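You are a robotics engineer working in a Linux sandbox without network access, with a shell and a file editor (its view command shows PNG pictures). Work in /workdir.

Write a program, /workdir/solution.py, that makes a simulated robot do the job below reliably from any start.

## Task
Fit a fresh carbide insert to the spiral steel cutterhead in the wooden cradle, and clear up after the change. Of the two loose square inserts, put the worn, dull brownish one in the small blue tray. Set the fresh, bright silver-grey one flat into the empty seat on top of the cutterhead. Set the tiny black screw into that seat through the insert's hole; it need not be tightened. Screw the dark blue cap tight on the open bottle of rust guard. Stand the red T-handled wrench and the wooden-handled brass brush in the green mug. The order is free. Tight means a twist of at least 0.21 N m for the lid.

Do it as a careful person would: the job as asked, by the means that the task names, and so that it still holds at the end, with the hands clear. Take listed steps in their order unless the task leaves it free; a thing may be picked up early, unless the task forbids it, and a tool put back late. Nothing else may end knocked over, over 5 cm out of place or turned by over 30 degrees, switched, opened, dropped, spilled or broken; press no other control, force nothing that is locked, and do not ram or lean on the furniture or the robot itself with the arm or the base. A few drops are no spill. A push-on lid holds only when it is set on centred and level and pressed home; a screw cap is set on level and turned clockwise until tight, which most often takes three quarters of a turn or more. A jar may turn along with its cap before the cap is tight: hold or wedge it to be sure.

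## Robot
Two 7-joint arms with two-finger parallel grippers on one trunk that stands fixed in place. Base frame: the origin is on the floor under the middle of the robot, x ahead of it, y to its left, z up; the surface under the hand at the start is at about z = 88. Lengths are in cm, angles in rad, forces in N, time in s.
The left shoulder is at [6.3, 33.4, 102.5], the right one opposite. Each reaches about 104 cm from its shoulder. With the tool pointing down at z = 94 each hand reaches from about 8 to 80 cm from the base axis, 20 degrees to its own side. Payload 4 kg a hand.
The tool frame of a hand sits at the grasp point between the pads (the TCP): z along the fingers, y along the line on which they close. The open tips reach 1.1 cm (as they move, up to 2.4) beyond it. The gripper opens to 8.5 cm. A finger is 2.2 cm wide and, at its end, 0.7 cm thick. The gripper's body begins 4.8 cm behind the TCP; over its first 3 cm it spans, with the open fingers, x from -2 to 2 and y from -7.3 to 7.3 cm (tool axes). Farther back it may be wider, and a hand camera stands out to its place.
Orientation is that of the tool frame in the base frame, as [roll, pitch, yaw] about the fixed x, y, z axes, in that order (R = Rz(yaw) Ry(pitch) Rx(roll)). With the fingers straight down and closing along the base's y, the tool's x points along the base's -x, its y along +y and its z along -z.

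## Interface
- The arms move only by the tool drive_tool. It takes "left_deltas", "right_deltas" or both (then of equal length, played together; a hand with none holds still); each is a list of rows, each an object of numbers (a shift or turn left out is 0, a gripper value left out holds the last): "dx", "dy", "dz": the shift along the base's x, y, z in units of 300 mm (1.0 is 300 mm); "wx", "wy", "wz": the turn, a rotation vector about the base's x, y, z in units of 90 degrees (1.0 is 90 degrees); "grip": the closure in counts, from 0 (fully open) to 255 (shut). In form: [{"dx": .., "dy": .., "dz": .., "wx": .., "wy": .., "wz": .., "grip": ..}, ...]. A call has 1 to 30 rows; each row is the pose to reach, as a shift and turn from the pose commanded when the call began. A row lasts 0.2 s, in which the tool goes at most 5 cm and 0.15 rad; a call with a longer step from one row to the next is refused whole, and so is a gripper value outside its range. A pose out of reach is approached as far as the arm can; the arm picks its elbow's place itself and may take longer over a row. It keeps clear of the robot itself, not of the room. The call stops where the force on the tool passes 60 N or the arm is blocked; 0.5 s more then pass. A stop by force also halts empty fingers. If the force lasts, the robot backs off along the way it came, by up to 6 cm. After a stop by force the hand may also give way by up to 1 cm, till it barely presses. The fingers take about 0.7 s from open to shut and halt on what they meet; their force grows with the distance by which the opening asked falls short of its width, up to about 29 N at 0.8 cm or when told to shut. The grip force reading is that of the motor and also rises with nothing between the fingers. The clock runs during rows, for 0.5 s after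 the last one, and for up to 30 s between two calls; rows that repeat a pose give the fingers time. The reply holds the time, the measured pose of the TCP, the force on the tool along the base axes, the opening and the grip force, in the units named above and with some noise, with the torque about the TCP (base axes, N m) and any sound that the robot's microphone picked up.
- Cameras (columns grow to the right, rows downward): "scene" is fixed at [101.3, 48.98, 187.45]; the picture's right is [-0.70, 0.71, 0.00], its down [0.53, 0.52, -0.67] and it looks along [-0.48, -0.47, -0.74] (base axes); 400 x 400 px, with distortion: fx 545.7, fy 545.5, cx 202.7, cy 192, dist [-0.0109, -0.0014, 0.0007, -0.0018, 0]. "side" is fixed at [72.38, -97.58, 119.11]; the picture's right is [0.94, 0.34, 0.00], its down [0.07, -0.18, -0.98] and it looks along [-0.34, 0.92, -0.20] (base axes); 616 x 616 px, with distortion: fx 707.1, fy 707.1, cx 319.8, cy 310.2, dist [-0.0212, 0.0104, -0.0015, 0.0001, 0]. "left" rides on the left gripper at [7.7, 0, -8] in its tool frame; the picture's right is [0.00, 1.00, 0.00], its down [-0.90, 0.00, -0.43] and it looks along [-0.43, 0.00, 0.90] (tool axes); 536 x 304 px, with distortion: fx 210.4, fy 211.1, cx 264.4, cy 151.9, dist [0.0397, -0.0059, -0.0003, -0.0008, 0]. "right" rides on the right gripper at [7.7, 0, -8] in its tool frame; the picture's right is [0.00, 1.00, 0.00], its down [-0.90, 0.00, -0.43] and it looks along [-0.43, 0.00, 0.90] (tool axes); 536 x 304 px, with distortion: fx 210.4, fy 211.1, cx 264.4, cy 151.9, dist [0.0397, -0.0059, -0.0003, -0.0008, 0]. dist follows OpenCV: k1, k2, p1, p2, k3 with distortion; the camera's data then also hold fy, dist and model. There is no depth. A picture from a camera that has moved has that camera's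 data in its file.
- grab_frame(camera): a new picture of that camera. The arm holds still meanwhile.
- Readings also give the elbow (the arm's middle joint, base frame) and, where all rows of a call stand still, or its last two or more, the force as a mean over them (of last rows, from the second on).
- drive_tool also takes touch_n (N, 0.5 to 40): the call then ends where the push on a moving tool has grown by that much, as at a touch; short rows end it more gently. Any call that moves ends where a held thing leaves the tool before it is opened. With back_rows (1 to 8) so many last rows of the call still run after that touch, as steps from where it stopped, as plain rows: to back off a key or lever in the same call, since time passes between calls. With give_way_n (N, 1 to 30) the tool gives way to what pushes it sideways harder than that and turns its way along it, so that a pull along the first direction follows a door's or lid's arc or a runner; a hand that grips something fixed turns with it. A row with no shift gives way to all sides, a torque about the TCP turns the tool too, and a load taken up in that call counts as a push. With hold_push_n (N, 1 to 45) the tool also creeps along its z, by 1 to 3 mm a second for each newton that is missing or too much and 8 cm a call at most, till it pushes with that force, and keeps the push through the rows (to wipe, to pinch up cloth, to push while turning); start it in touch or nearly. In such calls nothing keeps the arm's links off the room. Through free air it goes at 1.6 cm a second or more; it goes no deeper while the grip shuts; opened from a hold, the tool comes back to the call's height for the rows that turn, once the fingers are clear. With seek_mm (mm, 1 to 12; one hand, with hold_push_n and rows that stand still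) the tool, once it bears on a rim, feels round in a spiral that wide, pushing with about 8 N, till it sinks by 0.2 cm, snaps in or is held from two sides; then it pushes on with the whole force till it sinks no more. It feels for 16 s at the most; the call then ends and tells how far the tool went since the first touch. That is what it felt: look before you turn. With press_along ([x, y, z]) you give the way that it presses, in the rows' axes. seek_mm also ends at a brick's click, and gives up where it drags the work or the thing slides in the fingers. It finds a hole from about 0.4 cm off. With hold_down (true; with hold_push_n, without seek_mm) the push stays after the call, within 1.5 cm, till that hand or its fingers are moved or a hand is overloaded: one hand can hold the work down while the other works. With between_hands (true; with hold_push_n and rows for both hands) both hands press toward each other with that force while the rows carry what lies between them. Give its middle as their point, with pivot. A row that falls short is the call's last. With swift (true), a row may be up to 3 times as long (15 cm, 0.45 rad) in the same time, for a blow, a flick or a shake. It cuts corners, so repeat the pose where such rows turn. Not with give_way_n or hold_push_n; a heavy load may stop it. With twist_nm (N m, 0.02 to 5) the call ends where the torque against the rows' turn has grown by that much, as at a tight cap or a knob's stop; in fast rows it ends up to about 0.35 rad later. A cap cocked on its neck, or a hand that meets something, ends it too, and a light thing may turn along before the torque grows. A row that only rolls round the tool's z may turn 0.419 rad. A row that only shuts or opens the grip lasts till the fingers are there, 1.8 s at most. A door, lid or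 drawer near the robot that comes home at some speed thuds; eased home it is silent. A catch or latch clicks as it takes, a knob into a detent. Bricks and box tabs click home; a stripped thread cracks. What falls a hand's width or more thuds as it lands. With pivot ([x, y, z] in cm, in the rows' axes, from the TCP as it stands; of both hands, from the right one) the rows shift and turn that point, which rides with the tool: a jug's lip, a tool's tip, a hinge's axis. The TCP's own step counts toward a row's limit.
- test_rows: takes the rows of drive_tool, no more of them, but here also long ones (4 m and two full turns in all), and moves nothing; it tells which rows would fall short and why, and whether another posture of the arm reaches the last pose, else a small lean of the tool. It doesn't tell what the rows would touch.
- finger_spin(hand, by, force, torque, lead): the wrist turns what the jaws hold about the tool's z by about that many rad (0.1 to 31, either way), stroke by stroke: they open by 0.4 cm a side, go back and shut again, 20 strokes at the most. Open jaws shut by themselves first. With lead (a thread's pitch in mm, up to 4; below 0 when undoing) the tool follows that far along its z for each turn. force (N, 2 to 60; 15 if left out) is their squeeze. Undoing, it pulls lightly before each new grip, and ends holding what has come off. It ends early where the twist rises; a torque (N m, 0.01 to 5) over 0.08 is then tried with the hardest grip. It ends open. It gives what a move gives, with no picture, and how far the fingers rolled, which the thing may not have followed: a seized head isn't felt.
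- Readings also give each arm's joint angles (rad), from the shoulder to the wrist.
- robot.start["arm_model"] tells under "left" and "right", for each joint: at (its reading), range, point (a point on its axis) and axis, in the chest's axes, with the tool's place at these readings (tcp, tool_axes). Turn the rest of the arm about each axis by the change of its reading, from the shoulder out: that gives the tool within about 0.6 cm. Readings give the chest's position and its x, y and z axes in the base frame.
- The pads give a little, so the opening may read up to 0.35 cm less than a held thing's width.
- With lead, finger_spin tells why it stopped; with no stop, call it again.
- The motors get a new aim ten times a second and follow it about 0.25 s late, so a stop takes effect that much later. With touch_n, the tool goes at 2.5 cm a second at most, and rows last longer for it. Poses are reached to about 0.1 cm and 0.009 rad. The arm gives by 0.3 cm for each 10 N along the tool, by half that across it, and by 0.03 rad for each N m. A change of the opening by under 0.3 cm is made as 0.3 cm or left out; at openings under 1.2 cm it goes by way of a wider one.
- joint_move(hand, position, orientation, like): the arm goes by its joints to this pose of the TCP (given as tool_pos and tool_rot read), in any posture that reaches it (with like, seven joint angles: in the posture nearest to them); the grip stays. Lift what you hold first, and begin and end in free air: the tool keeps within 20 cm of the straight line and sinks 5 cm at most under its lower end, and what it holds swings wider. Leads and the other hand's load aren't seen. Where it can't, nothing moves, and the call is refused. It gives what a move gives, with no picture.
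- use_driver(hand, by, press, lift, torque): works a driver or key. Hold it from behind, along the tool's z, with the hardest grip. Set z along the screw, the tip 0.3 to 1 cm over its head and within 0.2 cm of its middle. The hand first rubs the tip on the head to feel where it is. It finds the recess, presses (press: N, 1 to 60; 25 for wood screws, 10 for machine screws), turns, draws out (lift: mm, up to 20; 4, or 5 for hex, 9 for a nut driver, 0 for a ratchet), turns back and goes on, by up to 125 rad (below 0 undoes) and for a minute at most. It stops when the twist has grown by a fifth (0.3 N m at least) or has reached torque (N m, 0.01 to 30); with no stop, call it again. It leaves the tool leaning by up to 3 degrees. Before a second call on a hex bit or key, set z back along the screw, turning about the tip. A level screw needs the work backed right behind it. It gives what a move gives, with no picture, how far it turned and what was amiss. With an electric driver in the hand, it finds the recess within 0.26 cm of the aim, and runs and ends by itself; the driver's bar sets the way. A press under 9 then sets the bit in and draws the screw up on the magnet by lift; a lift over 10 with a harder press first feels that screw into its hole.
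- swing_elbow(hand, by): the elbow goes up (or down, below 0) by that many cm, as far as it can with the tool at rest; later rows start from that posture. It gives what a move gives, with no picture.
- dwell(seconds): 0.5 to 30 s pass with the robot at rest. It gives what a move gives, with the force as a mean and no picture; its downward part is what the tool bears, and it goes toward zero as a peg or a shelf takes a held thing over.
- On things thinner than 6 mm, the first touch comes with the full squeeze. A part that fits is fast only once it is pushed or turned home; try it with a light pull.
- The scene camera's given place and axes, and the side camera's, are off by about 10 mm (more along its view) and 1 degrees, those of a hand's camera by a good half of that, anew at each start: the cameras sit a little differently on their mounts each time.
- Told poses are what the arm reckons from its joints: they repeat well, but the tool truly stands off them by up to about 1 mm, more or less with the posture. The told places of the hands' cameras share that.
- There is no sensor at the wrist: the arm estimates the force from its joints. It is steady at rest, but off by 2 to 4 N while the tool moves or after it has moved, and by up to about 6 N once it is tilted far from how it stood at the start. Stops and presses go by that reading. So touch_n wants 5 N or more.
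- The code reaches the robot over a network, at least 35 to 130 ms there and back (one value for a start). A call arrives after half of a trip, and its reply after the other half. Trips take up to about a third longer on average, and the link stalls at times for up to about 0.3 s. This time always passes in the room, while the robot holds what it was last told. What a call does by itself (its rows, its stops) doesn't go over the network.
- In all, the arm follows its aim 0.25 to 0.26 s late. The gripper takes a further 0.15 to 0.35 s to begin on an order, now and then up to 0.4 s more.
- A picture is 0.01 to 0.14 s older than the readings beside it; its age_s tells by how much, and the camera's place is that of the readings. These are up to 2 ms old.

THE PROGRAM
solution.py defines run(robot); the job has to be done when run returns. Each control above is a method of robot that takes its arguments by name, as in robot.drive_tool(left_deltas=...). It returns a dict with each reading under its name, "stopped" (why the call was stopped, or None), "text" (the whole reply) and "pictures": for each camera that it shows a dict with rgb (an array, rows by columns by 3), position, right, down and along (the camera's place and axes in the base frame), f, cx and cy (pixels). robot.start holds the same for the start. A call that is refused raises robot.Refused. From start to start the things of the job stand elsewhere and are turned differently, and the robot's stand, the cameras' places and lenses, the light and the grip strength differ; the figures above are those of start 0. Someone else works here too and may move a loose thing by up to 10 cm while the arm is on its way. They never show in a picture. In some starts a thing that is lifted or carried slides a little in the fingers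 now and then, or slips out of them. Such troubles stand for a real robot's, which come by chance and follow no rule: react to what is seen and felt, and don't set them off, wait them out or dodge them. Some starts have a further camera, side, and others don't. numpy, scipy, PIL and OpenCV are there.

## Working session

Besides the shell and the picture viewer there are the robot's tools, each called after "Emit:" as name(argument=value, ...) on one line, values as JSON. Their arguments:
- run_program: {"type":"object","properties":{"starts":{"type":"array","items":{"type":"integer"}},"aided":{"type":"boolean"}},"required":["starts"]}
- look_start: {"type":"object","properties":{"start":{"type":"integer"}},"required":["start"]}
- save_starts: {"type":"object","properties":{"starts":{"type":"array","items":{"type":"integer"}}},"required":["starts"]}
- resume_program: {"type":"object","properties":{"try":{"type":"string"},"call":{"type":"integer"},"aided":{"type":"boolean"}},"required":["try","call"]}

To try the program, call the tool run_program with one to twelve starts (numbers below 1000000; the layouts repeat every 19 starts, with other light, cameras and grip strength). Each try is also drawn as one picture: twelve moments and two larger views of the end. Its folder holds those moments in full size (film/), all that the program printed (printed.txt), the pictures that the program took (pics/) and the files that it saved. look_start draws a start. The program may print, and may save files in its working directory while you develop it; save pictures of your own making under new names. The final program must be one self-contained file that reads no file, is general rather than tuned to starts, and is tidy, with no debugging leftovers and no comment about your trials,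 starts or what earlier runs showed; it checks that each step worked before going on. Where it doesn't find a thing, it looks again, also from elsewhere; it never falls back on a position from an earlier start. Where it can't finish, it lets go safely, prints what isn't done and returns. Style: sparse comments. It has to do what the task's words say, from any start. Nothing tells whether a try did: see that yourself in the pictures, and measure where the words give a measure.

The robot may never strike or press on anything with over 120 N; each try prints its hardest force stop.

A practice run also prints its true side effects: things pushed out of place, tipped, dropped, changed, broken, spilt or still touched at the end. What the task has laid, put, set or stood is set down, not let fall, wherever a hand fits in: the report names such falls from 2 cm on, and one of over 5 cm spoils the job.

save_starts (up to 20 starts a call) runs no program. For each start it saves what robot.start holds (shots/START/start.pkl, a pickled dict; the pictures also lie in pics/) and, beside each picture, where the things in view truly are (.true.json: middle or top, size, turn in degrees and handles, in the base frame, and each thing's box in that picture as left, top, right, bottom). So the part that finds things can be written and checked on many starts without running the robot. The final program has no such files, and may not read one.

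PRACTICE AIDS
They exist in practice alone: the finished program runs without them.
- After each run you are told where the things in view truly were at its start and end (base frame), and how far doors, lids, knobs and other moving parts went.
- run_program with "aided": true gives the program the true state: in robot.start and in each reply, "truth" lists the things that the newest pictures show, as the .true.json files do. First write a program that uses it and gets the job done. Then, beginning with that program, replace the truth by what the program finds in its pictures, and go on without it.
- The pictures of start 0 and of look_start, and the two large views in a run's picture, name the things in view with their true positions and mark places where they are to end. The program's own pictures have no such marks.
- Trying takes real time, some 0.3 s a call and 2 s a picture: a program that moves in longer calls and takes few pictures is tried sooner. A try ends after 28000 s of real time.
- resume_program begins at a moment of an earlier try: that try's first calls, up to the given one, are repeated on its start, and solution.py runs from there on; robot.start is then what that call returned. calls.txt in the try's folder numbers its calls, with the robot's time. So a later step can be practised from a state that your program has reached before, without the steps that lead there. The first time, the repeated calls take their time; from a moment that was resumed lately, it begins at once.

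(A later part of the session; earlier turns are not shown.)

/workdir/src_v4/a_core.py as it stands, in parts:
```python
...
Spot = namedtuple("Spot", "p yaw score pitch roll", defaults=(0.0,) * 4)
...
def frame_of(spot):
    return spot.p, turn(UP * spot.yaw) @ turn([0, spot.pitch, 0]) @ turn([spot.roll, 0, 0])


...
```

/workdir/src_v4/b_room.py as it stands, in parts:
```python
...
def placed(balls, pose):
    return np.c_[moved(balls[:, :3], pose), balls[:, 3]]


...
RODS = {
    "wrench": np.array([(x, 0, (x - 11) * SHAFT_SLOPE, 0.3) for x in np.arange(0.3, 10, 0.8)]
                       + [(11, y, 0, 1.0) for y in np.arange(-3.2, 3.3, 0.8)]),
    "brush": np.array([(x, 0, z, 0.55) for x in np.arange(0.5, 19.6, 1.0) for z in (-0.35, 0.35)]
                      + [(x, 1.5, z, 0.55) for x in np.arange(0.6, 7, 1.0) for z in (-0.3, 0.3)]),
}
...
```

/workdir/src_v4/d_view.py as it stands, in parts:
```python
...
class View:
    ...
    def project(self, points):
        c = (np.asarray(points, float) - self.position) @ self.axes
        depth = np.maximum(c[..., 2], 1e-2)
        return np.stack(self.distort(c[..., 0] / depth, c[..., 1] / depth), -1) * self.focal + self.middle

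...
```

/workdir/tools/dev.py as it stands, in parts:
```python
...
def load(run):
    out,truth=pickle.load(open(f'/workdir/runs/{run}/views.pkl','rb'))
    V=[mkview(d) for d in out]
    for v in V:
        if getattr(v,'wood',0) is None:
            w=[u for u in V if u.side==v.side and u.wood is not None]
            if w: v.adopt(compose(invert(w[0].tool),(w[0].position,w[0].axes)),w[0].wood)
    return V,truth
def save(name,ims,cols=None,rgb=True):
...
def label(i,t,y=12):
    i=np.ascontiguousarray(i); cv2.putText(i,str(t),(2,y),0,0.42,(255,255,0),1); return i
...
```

```bash
cd /workdir; cut -c1-170 runs/049_start68/log.txt | grep -v squeeze | head -90; ls runs/049_start68
```

```text
  reset right [-0.22  0.21 -0.01  0.99  0.    1.94  0.  ]
  reset left [-0.19  0.21  0.02  0.99 -0.01  1.94  0.01]
  calibrated left 1.0 wood [5.07 0.35 0.03]
  calibrated right 1.0 wood [5.17 0.32 0.02]
  locate cap 12 score 0.99 at [ 25.1 -14.9] yaw 0 cpu 1.54
  locate bottle 12 score 0.78 at [ 27.3 -37.8] yaw 0 cpu 2.2
  locate tray 12 score 0.99 at [59.5 -6.9] yaw -32 cpu 1.22
  locate mug 12 score 0.98 at [32.2 33.7] yaw 252 cpu 1.97
  locate seat 12 score 1.00 at [47.9 17. ] yaw -18 cpu 4.24
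  locate worn 12 score 0.80 at [39.8 -5.7] yaw 10 cpu 2.12
  locate fresh 12 score 0.97 at [41.  -9.4] yaw 87 cpu 2.08
  locate screw 12 score 1.00 at [48.4 -4. ] yaw 0 cpu 2.13
  locate wrench 12 score 0.97 at [ 82.4 -10.6] yaw -164 cpu 2.59
  locate brush 12 score 0.90 at [55.9  6.9] yaw 93 cpu 9.49
== step cap #34 t 64.4
  sight cap v12 score 1.00 at [ 25.1 -15. ] yaw 0
  sight cap v13 score 1.00 at [ 25. -15.] yaw 0
  plan cap right 1.06 True [ 25.  -15.   90.4] yaw 0 lean 0 cpu 0.69
  feel False right #40 t 103.2 [ 25.08 -14.94  90.65] F [-1.1  0.5  1.3] open 4.59 0.0
  load cap v14 share 0.98 [ 0.03 -0.    1.06] pitch -0.0  open 2.94 42.4
  took right #44 t 108.0 [ 25.06 -15.01  93.6 ] F [-0.5  0.8 -1.3] open 2.94 42.4
  sight bottle v15 score 0.91 at [ 27.4 -37.8] yaw 0
  sight bottle v16 score 0.90 at [ 27.4 -37.7] yaw 0
  hold [ 27.4 -37.7  95. ] yaw -120 lean 66
  holding left #53 t 125.3 [ 27.41 -37.7   95.01] F [-0.7  1.2 -3. ] open 5.67 41.5
  sight bottle v17 score 0.72 at [ 27.3 -37.8] yaw 0
   # 57 drive_tool 131.8 ['stopped in row 12 (right hand): touch']
  feel True right #57 t 131.8 [ 27.33 -37.79 106.01] F [-0.6  0.1  0.5] open 2.94 42.2
   keys ['stopped', 'text', 'time_s', 'chest position', 'chest axes', 'fingers rolled', 'strokes', 'pictures']
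   # 58 finger_spin 161.3 ['fingers rolled: 4.538', 'strokes: 4', 'stopped: the twist at the wrist rose to the torque asked for']
  confirm cap v18 share 0.77 off [ 0.12 -0.06]
   result cap {}
== step worn #63 t 168.0
  sight worn v19 score 0.90 at [39.8 -5.7] yaw 11
  sight worn v20 score 0.90 at [39.8 -5.7] yaw 11
  plan worn right 1.56 True [39.8 -5.7 90.4] yaw 101 lean 0 cpu 0.33
   # 74 drive_tool 189.3 ['stopped in row 9 (right hand): touch']
  feel True right #74 t 189.3 [39.79 -5.68 90.41] F [-0.1  0.4  0.8] open 2.33 0.1
   # 76 drive_tool 193.7 ['stopped in row 4 (right hand): the held thing left the tool; the commanded pose is now the measured one']
  load worn v21 share 0.93 [-0.05 -0.    2.2 ] pitch 0.0  open 1.49 2.5
  took right #78 t 195.7 [39.82 -5.66 93.35] F [ 1.4 -0.1 -0.1] open 1.49 2.5
  sight tray v22 score 0.97 at [59.6 -6.9] yaw -32
   # 82 drive_tool 206.1 ['stopped in row 11 (right hand): touch']
  feel True right #82 t 206.1 [59.56 -6.96 90.84] F [-1.1 -0.9  1.3] open 1.49 2.2
  confirm worn v23 share 1.0 off [0.05 0.03]
   result worn {}
== step fresh #85 t 209.0
  sight fresh v24 score 1.00 at [41.  -9.5] yaw 86
  sight fresh v25 score 0.98 at [41.  -9.5] yaw 86
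  plan fresh left 1.56 True [41.  -9.5 90.4] yaw -94 lean 0 cpu 0.29
   # 94 drive_tool 227.9 ['stopped in row 10 (left hand): touch']
  feel True left #94 t 227.9 [40.98 -9.43 90.41] F [-0.5  1.2  0.8] open 2.29 0.1
  load fresh v26 share 1.0 [-0.03 -0.    2.2 ] pitch 0.0  open 1.49 5.8
  took left #98 t 233.5 [41.05 -9.4  93.02] F [-2.5  0.4 -2.1] open 1.49 5.8
  sight seat v27 score 0.97 at [48.  17.1] yaw -18
  load fresh v28 share 1.0 [-0.03 -0.    2.2 ] pitch 0.0  open 1.49 5.4
  sight seat v29 score 1.00 at [48. 17.] yaw -18
   # 107 drive_tool 246.2 ['stopped in row 10 (left hand): touch']
  feel True left #107 t 246.2 [48.22 16.98 97.86] F [-0.2  0.6  0.9] open 1.49 5.9
  confirm fresh v30 share 0.85 off [ 0.02 -0.09] seat off [ 0.28 -0.12] {}
   # 114 drive_tool 254.6 ['stopped in row 9 (left hand): touch']
  feel True left #114 t 254.6 [48.44 16.82 97.89] F [ 0.2 -0.3  0.1] open 0.0 31.9
  confirm fresh v31 share 1.0 off [0.01 0.02] seat off [0.01 0.02] {}
   result fresh {}
== step screw #118 t 258.9
  inspect [48.42 -4.   88.77] score 0.94 pitch 0.0 yaw 0.0 {} cpu 1.1
  sight screw v35 score 0.91 at [48.4 -4. ] yaw 0
  sight screw v36 score 0.92 at [48.4 -4. ] yaw 0
  plan screw left 1.56 True [48.4 -4.  90.4] yaw -135 lean 0 cpu 1.56
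  load screw v37 share 0.91 [0.   0.   1.88] pitch 0.0  open 0.96 3.5
  took left #137 t 291.8 [48.41 -4.02 93.44] F [-1.8  0.6 -1.1] open 0.96 3.5
  sight seat v38 score 0.98 at [48.  17.1] yaw -18
  load screw v39 share 0.92 [-0.01 -0.04  1.88] pitch 0.0  open 0.96 3.8
  sight seat v40 score 0.95 at [48.  17.1] yaw -18
   # 146 drive_tool 303.9 ['stopped in row 9 (left hand): touch']
  feel True left #146 t 303.9 [47.97 17.11 97.91] F [-1.6 -0.2  0. ] open 0.93 4.9
   # 149 finger_spin 338.6 ['fingers rolled: 6.283', 'strokes: 4']
  confirm screw v41 share 0.71 off [0.04 0.01] seat off [0.04 0.01] {}
   result screw {}
== step wrench #158 t 349.8
  sight wrench v42 score 0.97 at [ 82.4 -10.5] yaw -163
  sight wrench v43 score 0.95 at [ 82.4 -10.5] yaw -163
  plan wrench right 1.02 True [ 73.8 -13.1  90.7] yaw 17 lean 32 cpu 0.18
  feel False right #165 t 363.9 [ 73.83 -13.08  90.78] F [-0.7 -0.7 -0.4] open 2.01 0.1
  took right #168 t 368.2 [ 73.09 -13.32  93.51] F [ 1.   0.4 -1.9] open 0.53 39.0
  route merit left -9.35 [ 29.7  57.4 122. ] yaw 46 lean 0 -> [ 17.5  25.3 108.8] yaw 30 lean 66
  sight mug v44 score 0.90 at [32.2 33.7] yaw -108
  load wrench v46 share 0.91 [ 6.61 -0.01  6.45] pitch -33.12  open 0.53 39.6
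  feel False right #175 t 383.0 [31.19 34.33 99.62] F [ 0.7 -1.3 -0.3] open 0.53 39.8
   # 177 drive_tool 389.9 ['stopped in row 25 (right hand): touch']
calls.txt
film
film.png
log.txt
pics
printed.txt
solution.py
views.pkl
```

View /workdir/runs/049_start68/film.png

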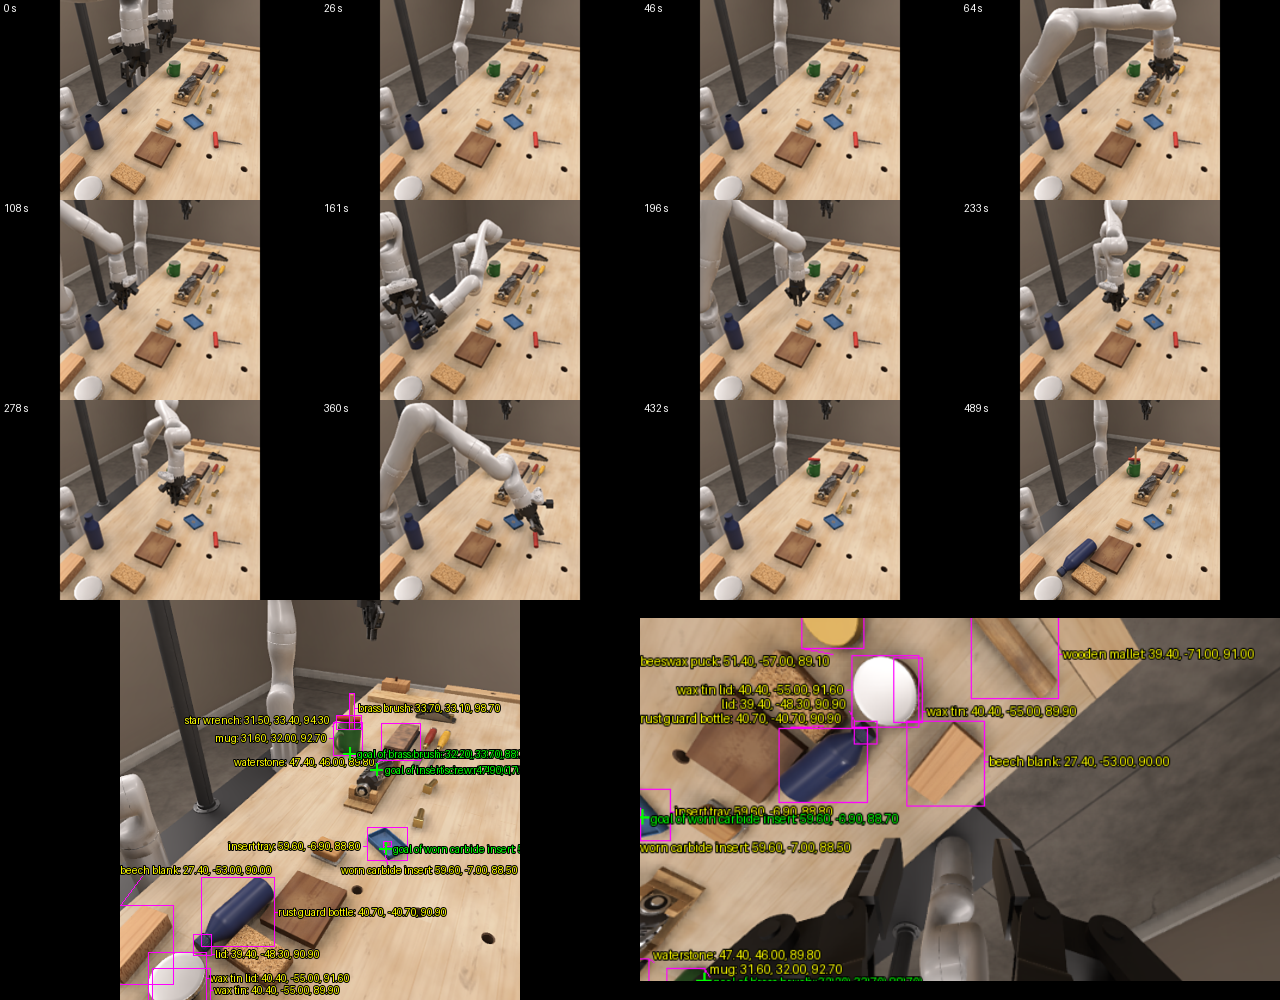

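```bash
cd /workdir; cut -c1-170 runs/049_start68/log.txt | grep -v squeeze | tail -n +91; awk 'NR>=178' runs/049_start68/calls.txt | cut -c1-140; ls runs/049_start68/pics | tail -12
```

```text
  feel True right #177 t 389.9 [31.42 33.46 97.71] F [ 2.2  0.1 -0.3] open 0.53 39.4
  standing wrench 1.0 foot [-0.54 -3.05 -8.6 ] lean 29.42
   result wrench {}
== step brush #181 t 393.6
  sight brush v49 NONE
  locate brush 3 score 0.84 at [58.9 -0.3] yaw 91 cpu 2.57
  sight brush v53 score 0.85 at [58.8 -0.3] yaw 91
  sight brush v54 score 0.89 at [58.8 -0.4] yaw 91
  plan brush right 0.88 True [58.1 11.1 90.9] yaw 91 lean 13 cpu 7.14
  feel False right #201 t 442.8 [58.14 11.17 91.  ] F [-0.7  0.4  0.8] open 2.29 0.1
  took right #205 t 448.3 [57.83 11.18 93.94] F [-1.   0.1 -1.1] open 1.21 41.3
  route merit left -1.19 [ 29.7  57.4 122. ] yaw 45 lean 0 -> [ 25.4  29.7 117.6] yaw -150 lean 23
  sight mug v55 score 0.86 at [32.2 33.6] yaw -108
  load brush v57 share 0.71 [-1.152e+01 -1.000e-02  1.950e+00] pitch 0.49  open 1.21 41.4
   # 212 drive_tool 464.9 ['the right upper arm leant on something, up to 19 N']
  feel False right #212 t 464.9 [ 33.38  31.01 102.49] F [ 0.6 -0.1 -2.7] open 1.21 41.3
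   # 213 drive_tool 466.1 ['the right upper arm leant on something, up to 43 N', 'hardest press of base, trunk or arm so far: 42 N']
   # 214 drive_tool 470.9 ['the right upper arm leant on something, up to 53 N', 'hardest press of base, trunk or arm so far: 52 N', 'stopped in row 21 (right hand): touc
  feel True right #214 t 470.9 [ 33.46  30.99 100.28] F [-0.3 -1.9 -1.5] open 1.21 42.1
   # 215 drive_tool 472.7 ['hardest press of base, trunk or arm so far: 52 N']
   # 216 drive_tool 474.9 ['the right upper arm leant on something, up to 40 N', 'hardest press of base, trunk or arm so far: 52 N']
  standing brush 1.0 foot [ 0.14  0.79 -8.6 ] lean 4.95
   result brush {}
   # 219 drive_tool 477.2 ['the right upper arm leant on something, up to 41 N', 'hardest press of base, trunk or arm so far: 52 N']
   # 220 joint_move 483.8 ['hardest press of base, trunk or arm so far: 52 N']
  reset right [-0.23  0.21 -0.04  0.99  0.01  1.94 -0.  ]
   # 221 drive_tool 485.8 ['hardest press of base, trunk or arm so far: 52 N']
   # 222 drive_tool 489.4 ['hardest press of base, trunk or arm so far: 52 N']
end # 222 t 489.4 cpu 44.0 views 60
178 391.4 s drive_tool
179 393.6 s drive_tool
180 393.7 s grab_frame
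181 393.8 s grab_frame
182 401.8 s drive_tool
183 403.0 s drive_tool
184 409.6 s drive_tool
185 410.3 s drive_tool
186 410.4 s grab_frame
187 411.4 s drive_tool
188 412.9 s drive_tool
189 412.9 s grab_frame
190 415.5 s drive_tool
191 415.6 s grab_frame
192 422.6 s drive_tool
193 423.5 s drive_tool
194 423.6 s grab_frame
195 432.4 s drive_tool
196 433.4 s drive_tool
197 439.3 s drive_tool
198 439.4 s grab_frame
199 440.8 s drive_tool
200 440.8 s grab_frame
201 442.8 s drive_tool
202 443.8 s drive_tool
203 445.2 s drive_tool
204 446.4 s drive_tool
205 448.3 s drive_tool
206 454.8 s drive_tool
207 458.6 s drive_tool
208 458.7 s grab_frame
209 458.8 s grab_frame
210 458.9 s grab_frame
211 459.9 s drive_tool
212 464.9 s drive_tool
213 466.1 s drive_tool
214 470.9 s drive_tool
215 472.7 s drive_tool
216 474.9 s drive_tool
217 474.9 s grab_frame
218 475.0 s grab_frame
219 477.2 s drive_tool
220 483.8 s joint_move
221 485.8 s drive_tool
222 489.4 s drive_tool
230_right.json
230_right.png
239_left.json
239_left.png
240_left.json
240_left.png
241_right.json
241_right.png
248_right.json
248_right.png
249_left.json
249_left.png
```

```bash
cd /workdir; cat src/z_exp3.py src/z_model.py | cut -c1-200; cat tools/build.sh; cat > src/z_exp4.py <<'EOF'
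def run(robot):
    s=robot.start
    print({k:s[k] for k in s if k.startswith('right')})
    r=robot.grab_frame(camera='scene')
    try: robot.grab_frame(camera='side')
    except Exception as e: print(e)
EOF
cp solution.py /tmp/sol_dev.py; cat src/z_exp4.py > solution.py
```

```text
def run(robot):
    robot.start['arm_model']=MODEL
    robot.start['pictures']={s:robot.grab_frame(camera=s)['pictures'][s] for s in('left','right')}
    job=Job(robot); arm=max(job.arms,key=lambda a:a.pose[0][2]); DEV['cell']=job; DEV['cur']='x'
    print(arm.read('joint angles'),arm.read('ft_torque'))
    arm.grip(0.0,3)
    for k in range(9):
        job.call('dwell',seconds=0.6); arm.look(); arm.other.look()
        print(k,'hand yaw',round(math.degrees(bearing(arm.pose[1][:,0])),1),'tz',arm.read('ft_torque')[2],arm.other.read('ft_torque')[2],'lid',tell('cap')['yaw'],'bottle',tell('bottle')['yaw'],arm.squ
        arm.play([(arm.pose[0],turn(-UP*0.035)@arm.pose[1])]*3)
MODEL={'left': {'at': [0.58032, 0.4866, -0.13945, 0.87668, 0.06388, 1.78128, 2.44835], 'range': [[-3.05433, 3.05433], [-2.19911, 2.19911], [-3.05433, 3.05433], [0.03491, 2.53073], [-3.05433, 3.05433],
#!/bin/bash
# build.sh [overlay files...]
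cd /workdir; cat src/[a-w]_*.py "$@" > solution.py; python3 -m py_compile solution.py && wc -l solution.py
```

Emit:
resume_program(try="049_start68", call=206)

```text
start 68: the program ran to its end; ended at 455 s after 2 calls; force stops 0; side effects: rust spray/cap is still touched; brass brush is still touched; picture: runs/050_start68/film.png
truly, at the start (base frame, cm): worn carbide insert middle [39.8, -5.7, 88.1], turned -79.0 degrees; insert tray middle [59.5, -6.9, 88.8], turned 148.0 degrees; carbide insert middle [41.0, -9.5, 88.1], turned 176.0 degrees; top insert seat top [47.9, 17.0, 95.2], turned -108.0 degrees; insert screw middle [48.4, -4.0, 88.4], turned 1.0 degrees; rust guard bottle middle [27.4, -37.8, 96.1], turned -112.0 degrees; star wrench middle [76.7, -12.3, 88.9], turned -73.0 degrees; mug top [32.2, 33.7, 88.7], turned -110.0 degrees; brass brush middle [56.1, 16.9, 88.9], turned -87.0 degrees; helical cutterhead middle [47.9, 18.0, 92.3], turned -90.0 degrees; polishing block middle [48.4, -16.0, 89.6], turned -5.0 degrees; walnut panel middle [50.9, -29.0, 88.9], turned -90.0 degrees; cutterhead cradle middle [47.9, 17.0, 90.3], turned -90.0 degrees; lid middle [25.0, -15.0, 88.8], turned -90.0 degrees; mug middle [31.6, 32.0, 92.7], turned -110.0 degrees; sanding block middle [48.4, -45.0, 89.5], turned -5.0 degrees
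truly, at the end (base frame, cm): worn carbide insert middle [59.6, -7.0, 88.5], turned 103.0 degrees; insert tray middle [59.6, -6.9, 88.8], turned 148.0 degrees; carbide insert middle [48.0, 17.0, 95.4], turned 166.0 degrees; top insert seat top [47.9, 17.0, 95.2], turned -108.0 degrees; insert screw middle [47.9, 17.0, 95.5], turned 31.0 degrees; rust guard bottle middle [27.6, -38.1, 96.2], turned -112.0 degrees; star wrench middle [31.5, 33.4, 94.3], turned -167.0 degrees; mug top [32.2, 33.7, 88.7], turned -109.0 degrees; brass brush middle [33.7, 32.9, 110.9], turned -54.0 degrees; mug middle [31.6, 32.0, 92.7], turned -109.0 degrees; helical cutterhead middle [47.9, 18.0, 92.3], turned -90.0 degrees; waterstone middle [47.4, 46.0, 89.8], turned -90.0 degrees; cutterhead cradle middle [47.9, 17.0, 90.3], turned -90.0 degrees; bench chisel middle [55.9, 45.4, 89.1], turned 180.0 degrees; bench dog middle [63.4, 22.0, 89.1], turned -10.0 degrees; bench chisel middle [60.5, 45.4, 89.1], turned 178.0 degrees
{'right_tool_pos': [33.5, 30.76, 112.49], 'right_tool_rot': [0.649, -1.569, -1.965], 'right_ft_force': [1.1, -1.6, -2.0], 'right_ft_torque': [0.2, -0.06, 0.05], 'right_opening': 1.21, 'right_finger_force': 41.7, 'right_joint angles': [0.108, 1.443, -1.686, 1.644, 0.909, 0.117, 0.525], 'right_elbow': [47.5, -29.7, 108.41], "right joints allow a turn about the tool's z of": [5.585, -2.967]}
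```

```bash
cd /workdir; cp /tmp/sol_dev.py solution.py; grep -l "leant\|hardest press" runs/*/log.txt; grep -h "leant" runs/*/log.txt | cut -c1-150 | head; cut -c1-170 runs/049_start58/log.txt | grep -v "squeeze" | sed -n '/step wrench/,$p' | head -70
```

```text
runs/049_start68/log.txt
   # 212 drive_tool 464.9 ['the right upper arm leant on something, up to 19 N']
   # 213 drive_tool 466.1 ['the right upper arm leant on something, up to 43 N', 'hardest press of base, trunk or arm so far: 42 N']
   # 214 drive_tool 470.9 ['the right upper arm leant on something, up to 53 N', 'hardest press of base, trunk or arm so far: 52 N', 'stopped in row 2
   # 216 drive_tool 474.9 ['the right upper arm leant on something, up to 40 N', 'hardest press of base, trunk or arm so far: 52 N']
   # 219 drive_tool 477.2 ['the right upper arm leant on something, up to 41 N', 'hardest press of base, trunk or arm so far: 52 N']
== step wrench #167 t 371.7
  sight wrench v42 score 0.94 at [ 85.9 -12.1] yaw -168
  sight wrench v43 score 0.75 at [ 85.9 -12. ] yaw -168
  plan wrench left 0.82 True [ 77.  -13.6  90.8] yaw -165 lean 40 cpu 0.24
  feel False left #175 t 391.2 [ 77.01 -13.7   90.9 ] F [-2.6 -1.5  1.3] open 1.89 0.0
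  took left #178 t 395.6 [ 76.   -13.59  93.59] F [-1.2 -2.4 -0.3] open 0.55 19.6
  sight mug v44 score 0.89 at [38.2 44.2] yaw 48
  load wrench v46 share 0.65 [-5.83 -0.03  7.15] pitch -38.77  open 0.52 19.1
  feel False left #185 t 414.5 [38.94 43.43 99.59] F [ 0.2 -1.4 -1.3] open 0.52 19.7
   # 187 drive_tool 419.9 ['stopped in row 17 (left hand): touch']
  feel True left #187 t 419.9 [38.73 44.23 97.86] F [-1.3 -0.5  0.8] open 0.55 20.1
  standing wrench 1.0 foot [ 0.35  1.97 -8.6 ] lean 24.77
   result wrench {}
== step brush #191 t 423.7
  sight brush v49 score 0.85 at [61.   1.8] yaw 93
  sight brush v50 score 0.83 at [61.1  1.8] yaw 94
  plan brush left 0.61 True [60.8 15.  91. ] yaw 98 lean 39 cpu 1.45
  feel False left #199 t 444.4 [60.77 14.93 91.07] F [-2.7  0.9 -0.1] open 2.29 0.0
  took left #202 t 448.5 [61.01 15.88 93.73] F [-1.2  1.7 -3.2] open 1.18 21.7
   # 203 drive_tool 450.0 ['stopped in row 4 (left hand): the held thing left the tool; the commanded pose is now the measured one']
  locate brush 3 score 0.61 at [58.6  4.7] yaw 91 cpu 10.43
== step brush #211 t 459.5
  sight brush v54 score 0.62 at [58.6  4.8] yaw 91
  sight brush v55 NONE
  locate brush 3 score 0.79 at [58.5  4.8] yaw 91 cpu 10.22
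  sight brush v59 score 0.62 at [58.5  4.3] yaw 91
  sight brush v60 NONE
  locate brush 3 score 0.66 at [58.6  4.7] yaw 91 cpu 9.69
  sight brush v64 NONE
  locate brush 3 score 0.65 at [58.6  4.8] yaw 91 cpu 9.7
  sight brush v68 score 0.61 at [58.6  4.9] yaw 91
  sight brush v69 NONE
  locate brush 3 score 0.64 at [58.6  4.7] yaw 91 cpu 9.73
  sight brush v73 NONE
  locate brush 3 score 0.64 at [58.6  4.7] yaw 91 cpu 9.85
  sight brush v77 NONE
  TROUBLE in approach no way to get at the brush
  TROUBLE in take no way to get at the brush
  locate brush 3 score 0.67 at [58.6  4.7] yaw 91 cpu 10.05
== step brush #279 t 616.1
  sight brush v81 NONE
  locate brush 3 score 0.64 at [58.6  4.7] yaw 91 cpu 9.81
  sight brush v85 NONE
  locate brush 3 score 0.67 at [58.6  4.7] yaw 91 cpu 9.45
  sight brush v89 NONE
  locate brush 3 score 0.65 at [58.6  4.7] yaw 91 cpu 8.91
  sight brush v93 NONE
  locate brush 3 score 0.67 at [58.6  4.7] yaw 91 cpu 9.72
  sight brush v97 score 0.61 at [58.6  4.9] yaw 91
  sight brush v98 NONE
  locate brush 3 score 0.64 at [58.6  4.7] yaw 91 cpu 9.5
  sight brush v102 NONE
  TROUBLE in approach no way to get at the brush
  TROUBLE in take no way to get at the brush
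  locate brush 3 score 0.65 at [58.6  4.7] yaw 91 cpu 8.94
== step brush #343 t 767.0
  sight brush v106 NONE
  locate brush 3 score 0.66 at [58.6  4.7] yaw 91 cpu 8.79
  sight brush v110 NONE
  locate brush 3 score 0.66 at [58.6  4.7] yaw 91 cpu 9.12
  sight brush v114 NONE
  locate brush 3 score 0.66 at [58.6  4.7] yaw 91 cpu 9.1
  sight brush v118 NONE
  locate brush 3 score 0.65 at [58.6  4.7] yaw 91 cpu 8.94
  sight brush v122 NONE
  reset left [-0.2   0.21  0.    1.   -0.    1.94  0.  ]
  locate brush 3 score 0.64 at [58.6  4.7] yaw 91 cpu 10.2
  sight brush v126 NONE
  TROUBLE in approach no way to get at the brush
  TROUBLE in take no way to get at the brush
```

View /workdir/runs/049_start58/film.png

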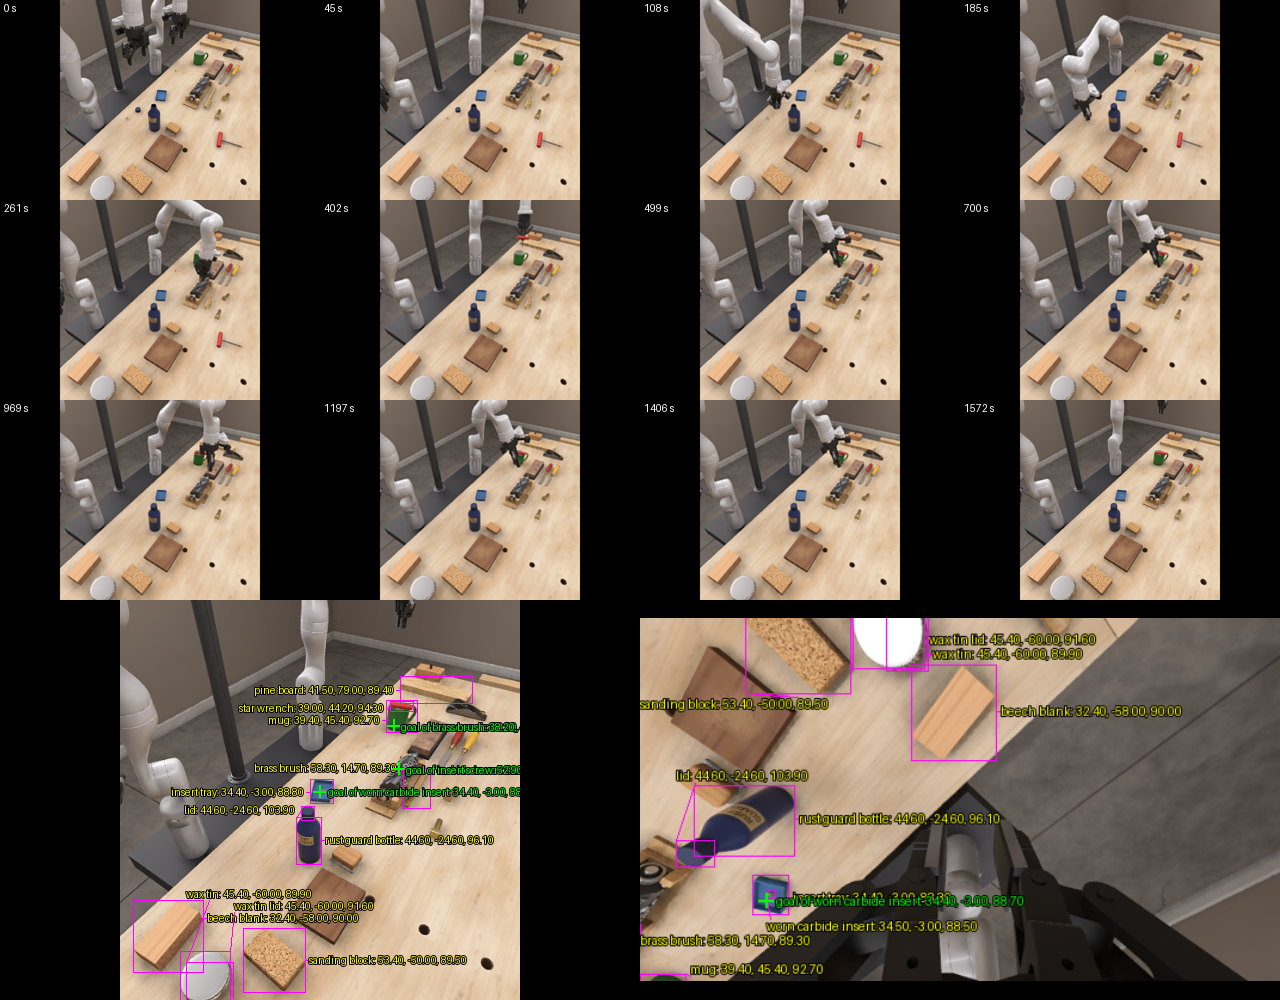

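```bash
cd /workdir/tools; cat > u1.py <<'EOF'
from dev import *
V,T=load('049_start58')
ims=[]
for i in (50,51,52,53,54,55):
    v=V[i]; im=v.rgb.copy()
    sp=V[54].spots.get('brush')
    if sp and i>50:
        for b in placed(RODS['brush'],frame_of(Spot(*sp))):
            u=v.project(b[:3]); cv2.circle(im,(int(u[0]),int(u[1])),1,(0,255,0),-1)
    ims.append(label(im,f'{i} {v.tag}'))
print(V[54].spots['brush'])
save('a',ims,2)
EOF
python3 u1.py; cat ../src/e_sight.py
```

```text
(array([58.63 ,  4.732, 88.55 ]), np.float64(1.5943365032551988), 0.6142322097378277, np.float64(0.0), np.float64(1.5707963267948968))


TOPS = {"cap": CAP_TALL, "bottle": BOTTLE_TALL, "tray": TRAY_TALL, "mug": MUG_TALL, "seat": SEAT_HIGH,
        "worn": INSERT_THICK, "fresh": INSERT_THICK, "screw": SCREW_TALL, "wrench": 0.97, "brush": 0.9}
SPECKS = ("worn", "fresh", "screw")
WHOLE_BENCH = (52.0, 0.0), (38.0, 66.0)
LEAST_SHARE = {"cap": 0.7, "bottle": 0.5, "tray": 0.6, "mug": 0.6, "seat": 0.85, "wrench": 0.6, "brush": 0.6,
               "worn": 0.4, "fresh": 0.4, "screw": 0.5}


def looks_of(name):
    """Convex parts of a thing in its spot's frame, each with its paint: (those to scan for, those to fit)."""
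    if name == "cap":
        body = drum(CAP_WIDE / 2 - 0.04, 0.1 - CAP_TALL, 0)
        return [("navy", body), ("black", body)], [("black", body), ("tone", disc(CAP_WIDE / 2 - 0.04))]
    if name == "bottle":
        body, shoulder = ("black", drum(BOTTLE_WIDE / 2, -BOTTLE_TALL, -5.9)), disc(BOTTLE_WIDE / 2, -5.9)
        return ([body, ("navy", shoulder)],
                [body, ("navy", np.vstack([shoulder, disc(2.3, -4.0), disc(1.17)])), ("dark", disc(1.02))])
    if name == "tray":
        parts = [("blue", brick((-4.1, 4.1), (-2.85, 2.85), (0.2 - TRAY_TALL, 0), 0.4))]
        return parts, parts
    if name == "mug":
        wall = np.vstack([disc(MUG_WIDE / 2 + 0.1, -0.3), disc(MUG_WIDE / 2 - 0.1, 0.3 - MUG_TALL)])
        return [("green", wall)], [("tone", wall), ("light", disc(MUG_WIDE / 2))]
    if name == "wrench":
        shaft = drum(0.26, -9.85, -1)[:, ::-1] @ turn([0, SHAFT_SLOPE, 0])
        parts = [("red", drum(0.97, -3.9, 3.9)[:, [0, 2, 1]] + [11, 0, 0]), ("dark", shaft + [11, 0, 0])]
        return parts, parts
    if name == "brush":
        head, handle = (brick(xs, (-0.55, 0.55), (-0.8, 0.8), 0.3) for xs in ((0, 7.3), (6.7, 20)))
        bristles = brick((0.5, 7), (0.55, 2.0), (-0.6, 0.6))
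        return [("tan", np.vstack([head, handle])), ("brass", bristles)], [("tan", handle), ("tan", np.vstack([head, bristles]))]
    if name in SPECKS:
        head = [("dark", np.vstack([disc(SCREW_WIDE / 2 - 0.08), disc(0.2, -0.35)]))]
        plate = [("tone", brick((-0.75, 0.75), (-0.75, 0.75), (0, 0))), ("tone", disc(0.48))]
        return [("edgy", disc(0.8))], head if name == "screw" else plate
    helix = turn(UP * HELIX).T
    heads = [("dark", moved(disc(0.45, 3.2), (np.array([0, 1.98 * k, -2.975]), turn([0, 0.226 * k, 0]))) @ helix)
             for k in (-3, -2, -1, 1, 2, 3)]
    return [("steel", brick((-3, 3), (-7.3, 7.3), (-3.0, -2.0)) @ helix)] + heads[:5], heads


def lying(parts, spot):
    """Parts pitched and rolled as in a spot."""
    return [(paint, corners @ frame_of(spot._replace(yaw=0.0))[1].T) for paint, corners in parts]


def bench_grid(window, pace):
    return np.stack(np.meshgrid(*(np.arange(c - h, c + h, pace) for c, h in zip(*window)), [0.0], indexing="ij"), -1)[:, :, 0]


def overhead(views, paint, points):
    """The sum of a paint at these points over the views, and how many of them see each point."""
    total = count = np.zeros(points.shape[:2], np.float32)
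    for view in views:
        pixels = view.project(points)
        seen = sample(view.free, pixels)
        total, count = total + seen * sample(view.paints[paint], pixels), count + seen
    return total, count


def stencil(corners, pace):
    """A kernel for the mean over a part's footprint less the mean just round it."""
    reach = int((np.abs(corners[:, :2]).max() + 2) / pace)
    fine = np.zeros((8 * reach + 4,) * 2, np.float32)
    cv2.fillConvexPoly(fine, cv2.convexHull(np.round(4 * (corners[:, 1::-1] / pace + reach) + 1.5).astype(np.int32)), 1)
    inside = cv2.resize(fine, None, fx=0.25, fy=0.25, interpolation=cv2.INTER_AREA)
    band = cv2.GaussianBlur(inside, (0, 0), min(0.7 / pace, 0.3 * math.sqrt(inside.sum()))) * (1 - inside)
    return inside / inside.sum() - band / band.sum()


def scan(views, parts, top, period, window, count, pace=0.3):
    """The places in a window of the bench where the views look most like these parts."""
    border = max(np.linalg.norm(corners[:, :2], axis=1).max() for _, corners in parts) + 1.5
    grid, layers = bench_grid((window[0], np.add(window[1], border)), pace), []
    for paint, corners in parts:
        low, high = corners[:, 2].min(), corners[:, 2].max()
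        total, seen = overhead(views, paint, grid + UP * (top + (min(low + 1.5, (low + high) / 2))))
        layers.append((total / np.maximum(seen, 1), corners))
    yaws = np.arange(0, period, PI / 30)
    scores = np.array([np.prod([
        np.maximum(cv2.filter2D(layer, -1, stencil(corners @ turn(UP * yaw).T, pace), borderType=cv2.BORDER_CONSTANT), 0.02)
        for layer, corners in layers], axis=0) for yaw in yaws]) ** (1 / len(layers))
    merit, spots = np.where((np.abs(grid[..., :2] - window[0]) <= window[1]).all(-1), scores.max(0), -9), []
    for _ in range(count):
        at = np.unravel_index(merit.argmax(), merit.shape)
        spots.append(Spot(grid[at] + UP * top, yaws[scores[:, at[0], at[1]].argmax()], float(merit[at])))
        merit[np.linalg.norm(grid - grid[at], axis=-1) < 1.6] = -9
    return spots


def fitted(name, views, spot, propped=False):
    """The spot with its outline laid on the views' edges, scored by how much of it is there."""
    reaches = (4, 3, 2, 1.5) if name in ("seat", *SPECKS) else (8, 5, 3, 2, 1.5)
    slack = (1.5, 1.5, 0, 0, 0, 0 if name in ("cap", "bottle", "mug", "screw") else 0.2)
    if propped:
        slack, reaches = (1.5, 1.5, 2.0, 0.3, 0.2, 0.2), (16, 12, *reaches)
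    (p, R), share = snap(views, lying(looks_of(name)[1], spot), (spot.p, turn(UP * spot.yaw)), slack, reaches)
    return spot_at((p, R @ frame_of(spot._replace(yaw=0.0))[1]), share)


def handle_yaw(views, mug):
    """Where the mug's handle stands out; the spot's own yaw if the views do not tell."""
    views = [view.without([drum(MUG_WIDE / 2 + 0.2, -MUG_TALL, 0) + mug.p]) for view in views]
    yaws, arc = mug.yaw + around(60), np.linspace(-1.2, 1.2, 11)
    points = mug.p + heading(yaws)[:, None] * (4.6 + 2.5 * np.cos(arc))[:, None] + UP * (2.4 * np.sin(arc) - 4.0)[:, None]
    total, seen = overhead(views, "green", points)
    merit = gaussian_filter1d(total.sum(1) / (seen.sum(1) + 3), 1.0, mode="wrap")
    return yaws[merit.argmax()] if merit.max() > 0.25 else mug.yaw


def ring_tones(views, centres, angles):
    """Darkness and coolness on four rings round each centre against the ground about it, and how rough that is."""
    radii = np.array([0.1, 0.4, 0.62, 0.88, 1.35])
    points = centres[:, None] + (radii[:, None, None] * heading(angles)).reshape(-1, 3)
    tones, rough, total = 0.0, 1.0, 1.0
    for view in views:
        if not sample(view.free, view.project(centres.mean(0)[None, None])):
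            continue
        pixels = view.project(points)
        free, tone = (sample(image, pixels).reshape(len(centres), len(radii), len(angles), -1)
                      for image in (view.free, view.paints["tone"]))
        outer, clear = tone[:, -1], free[:, -1] > 0.99
        ground = (outer * clear).sum(1) / (clear.sum(1) + 1e-6)
        steps = np.linalg.norm((outer - np.roll(outer, 1, 1)) * clear * np.roll(clear, 1, 1) * [1, 2], axis=-1).mean(1)
        steps += 0.5 * ramp(np.linalg.norm((ground - [0.2, 0]) * [0.3, 1], axis=-1), 0.2, 0.5)
        weight = ramp(free.mean((1, 2, 3)), 0.6, 0.95) / (np.median(steps) + 0.02) ** 2
        tones = tones + weight[:, None, None, None] * (tone - ground[:, None, None]) * (free > 0.99)
        rough, total = rough + weight * steps, total + weight
    total = total * np.ones(len(centres))
    return tones * np.ones((len(centres), len(radii), len(angles), 2)) / total[:, None, None, None], rough / total


def examine(name, views, p):
    """The best place near p for a tiny thing, scored from 0 to 1 by how much it looks like one."""
    centres, angles = bench_grid((p[:2], (0.66, 0.66)), 0.06).reshape(-1, 3) + UP * (BENCH + TOPS[name]), around(24)
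    tones, rough = ring_tones(views, centres, angles)
    rings = tones.mean(2)
    dark, face = rings[..., 0].T, (rings[:, 2] - rings[:, 3]) * [1, 2]
    rim, edge = dark[1] - (dark[0] + dark[2]) / 2, np.linalg.norm(face, axis=1)
    at = np.argmax(dark[0] + dark[1] - dark[2] if name == "screw" else rim + edge)
    plain = ramp(rough[at], 0.09, 0.04)
    if name == "screw":
        blot = ramp(dark[0, at], 0.5, 0.85) * ramp(dark[1, at], 0.2, 0.4) * ramp(edge[at], 0.45, 0.3)
        return Spot(centres[at], 0.0, plain * blot * ramp(abs(dark[3, at]), 0.3, 0.15))
    corners = tones[at, 3] @ (face[at] * [1, 2]) @ np.exp(4j * angles)
    cool = rings[at, 2, 1]
    kind = ramp(cool, 0.07, 0.17) if name == "fresh" else ramp(cool, 0.2, 0.11) * ramp(dark[1, at], 0.1, 0.2)
    even = ramp(np.abs(tones[at, 2, :, 0] - dark[2, at]).mean(), 0.3, 0.18)
    return Spot(centres[at], np.angle(corners) / 4 + PI / 4, plain * even * kind * ramp(rim[at] + edge[at], 0.08, 0.2))


def recognise(views, p, names=SPECKS):
    """Which of the tiny things lies near p: (name, spot)."""
    guesses = [(name, examine(name, views, p)) for name in names]
    spots = [(name, guess.score, fitted(name, views, guess)) for name, guess in guesses if guess.score > 0.2]
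    options = [(merit * spot.score, name, spot) for name, merit, spot in spots if spot.score > 0.62]
    merit, name, spot = best(options or [(0.0, None, Spot(p))])
    return name, spot._replace(score=merit)


def sightings(name, views, window, count, props=(0.0,)):
    """The places in a window of the bench where the views show a thing, flat or propped this high, with their merits."""
    if name in SPECKS:
        guesses = scan(views, looks_of(name)[0], BENCH + INSERT_THICK, 1e-6, window, 3 * count)
        return [(spot.score, spot) for kind, spot in (recognise(views, guess.p) for guess in guesses)
                if kind == name and spot.score > LEAST_SHARE[name]]
    found, period = [], {"seat": PI, "mug": 1e-6}.get(name, SYMMETRY[name])
    for prop in props:
        for high, roll in RESTS.get(name, [(TOPS[name], 0.0)]):
            parts = lying(looks_of(name)[0], Spot(np.zeros(3), roll=roll))
            for guess in scan(views, parts, BENCH + high + prop, period, window, count):
                spot = fitted(name, views, guess._replace(yaw=wrap(guess.yaw, period), roll=roll), prop > 0)
                sunk = prop and min(z - radius for *_, z, radius in placed(RODS[name], frame_of(spot))) < BENCH - 0.4
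                if spot.score > LEAST_SHARE[name] and not sunk:
                    found.append((guess.score * (spot.score - 0.08 * (prop > 0)) ** 2, spot))
        if any(spot.score > 0.82 for _, spot in found):
            break
    return found


def screw_fit(views, spots, reach=0.9, pace=0.04):
    """The one of these spots of the screw, shifted within reach, whose silhouette the views show best."""
    options, rim = [], round(reach / pace)
    for spot in spots:
        grid = bench_grid((spot.p[:2], (1.6 + reach,) * 2), pace) + UP * spot.p[2]
        shared, total = 0.0, 0.1 / pace ** 2
        for view in views:
            free, seen = (sample(image, view.project(grid)) for image in (view.free, view.paints["soot"]))
            shape = np.zeros_like(seen)
            for corners in (np.vstack([drum(SCREW_WIDE / 2, -0.06, 0), disc(SHANK / 2, -0.34)]), drum(SHANK / 2, -SCREW_TALL, 0)):
                rays = moved(corners, frame_of(spot)) - view.position
                flat = view.position + rays * (spot.p[2] - view.position[2]) / rays[:, 2:] - grid[0, 0]
                cv2.fillConvexPoly(shape, cv2.convexHull(np.round(flat[:, 1::-1] * 16 / pace).astype(np.int32)), 1, shift=4)
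            shape = cv2.GaussianBlur(shape, (0, 0), 0.06 / pace)[rim:-rim, rim:-rim]
            near = ramp(cv2.GaussianBlur(shape, (0, 0), 0.25 / pace), 0.03, 0.15)
            shared = shared + 2 * cv2.matchTemplate(free * seen, shape, cv2.TM_CCORR)
            total = total + cv2.matchTemplate(free, shape ** 2, cv2.TM_CCORR) + cv2.matchTemplate(free * seen ** 2, near, cv2.TM_CCORR)
        match = shared / total
        at = np.unravel_index(match.argmax(), match.shape)
        options.append((match[at], spot._replace(p=spot.p + np.r_[np.subtract(at, rim) * pace, 0], score=float(match[at]))))
    return best(options)[1]


def screw_seated(view, screw):
    """Whether the dark screw fills the insert's hole and stands out of it."""
    (p, _), share = snap([view], [("dark", drum(0.47, -0.52, 0))], frame_of(screw), (1.5, 1.5, 0, 0, 0, 0), (4, 3, 2, 1.5))
    head, face = (np.median(sample(view.paints["dark"], view.project(ring[None] + p)))
                  for ring in (disc(0.2, -0.22), disc(0.65, -0.52)))
    return share > 0.55 and apart(p, screw.p) < 0.2 and 2 * head - face > 1.7


def bodies_of(name, frame, margin=0.3):
    """Convex bodies that cover a thing."""
    return [moved(np.vstack(shells(np.c_[corners, np.full(len(corners), margin)])), frame)
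            for _, corners in looks_of(name)[1]]


def carve(views, known, pace=0.5):
    """Distance to all that stands on the bench and is not of its wood in any view, known shapes aside."""
    grid = bench_grid(WHOLE_BENCH, pace)
    layers = [overhead(views, "wood", grid + UP * (BENCH + 0.7 + pace * level)) for level in range(7)]
    solid = np.logical_and.accumulate([(seen > 0.9) & (wood < 0.3 + 0.05 * seen) for wood, seen in layers])
    solid &= np.min([shape(grid + UP * BENCH) for shape in known], axis=0) > 1.5
    solid = np.array([cv2.morphologyEx(layer.astype(np.uint8), cv2.MORPH_OPEN, np.ones((3, 3))) for layer in solid])
    field = distance_transform_edt(np.pad(solid, ((0, 30), (0, 0), (0, 0))) == 0) * pace - pace / 2
    origin = grid[0, 0] + UP * (BENCH + 0.7)

    def distance(points):
        cells = np.moveaxis((points - origin)[..., [2, 0, 1]] / pace, -1, 0).reshape(3, -1)
        return map_coordinates(field, cells, order=1, mode="nearest").reshape(points.shape[:-1])
    return distance


def standing(name, views, mug):
    """The likeliest frame of a tool that stands in the mug, and how much of its upper part is seen there."""
    feet, heads = ((heading(around(count)) * np.array(radii)[:, None, None]).reshape(-1, 3)
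                   for count, radii in ((18, (0.8, 2.0, 3.1)), (30, (0.5, 1.3, 2.1, 2.9, 3.7, 4.5))))
    along = (heads + UP * 10 - feet[:, None]).reshape(-1, 3)
    across = np.cross(UP, along) + [1e-6, 0, 0]
    frames = np.stack([axis / np.linalg.norm(axis, axis=1, keepdims=True) for axis in (along, across, np.cross(along, across))], -1)
    feet = np.repeat(feet, len(heads), 0) + at_height(mug.p, BENCH + MUG_FLOOR + 0.2)
    marks = RODS[name][RODS[name][:, 0] > 10.5]
    marks = (marks[:, None, :3] + 0.55 * marks[:, None, 3:] * np.vstack([np.eye(3), -np.eye(3)])).reshape(-1, 3)
    total, seen = overhead(views, "red" if name == "wrench" else "tan", feet[:, None] + marks @ frames.transpose(0, 2, 1))
    merit = total.sum(1) / np.maximum(seen.sum(1), 1.5 * len(marks))
    at = merit.argmax()
    return (feet[at], frames[at]), merit[at]
```

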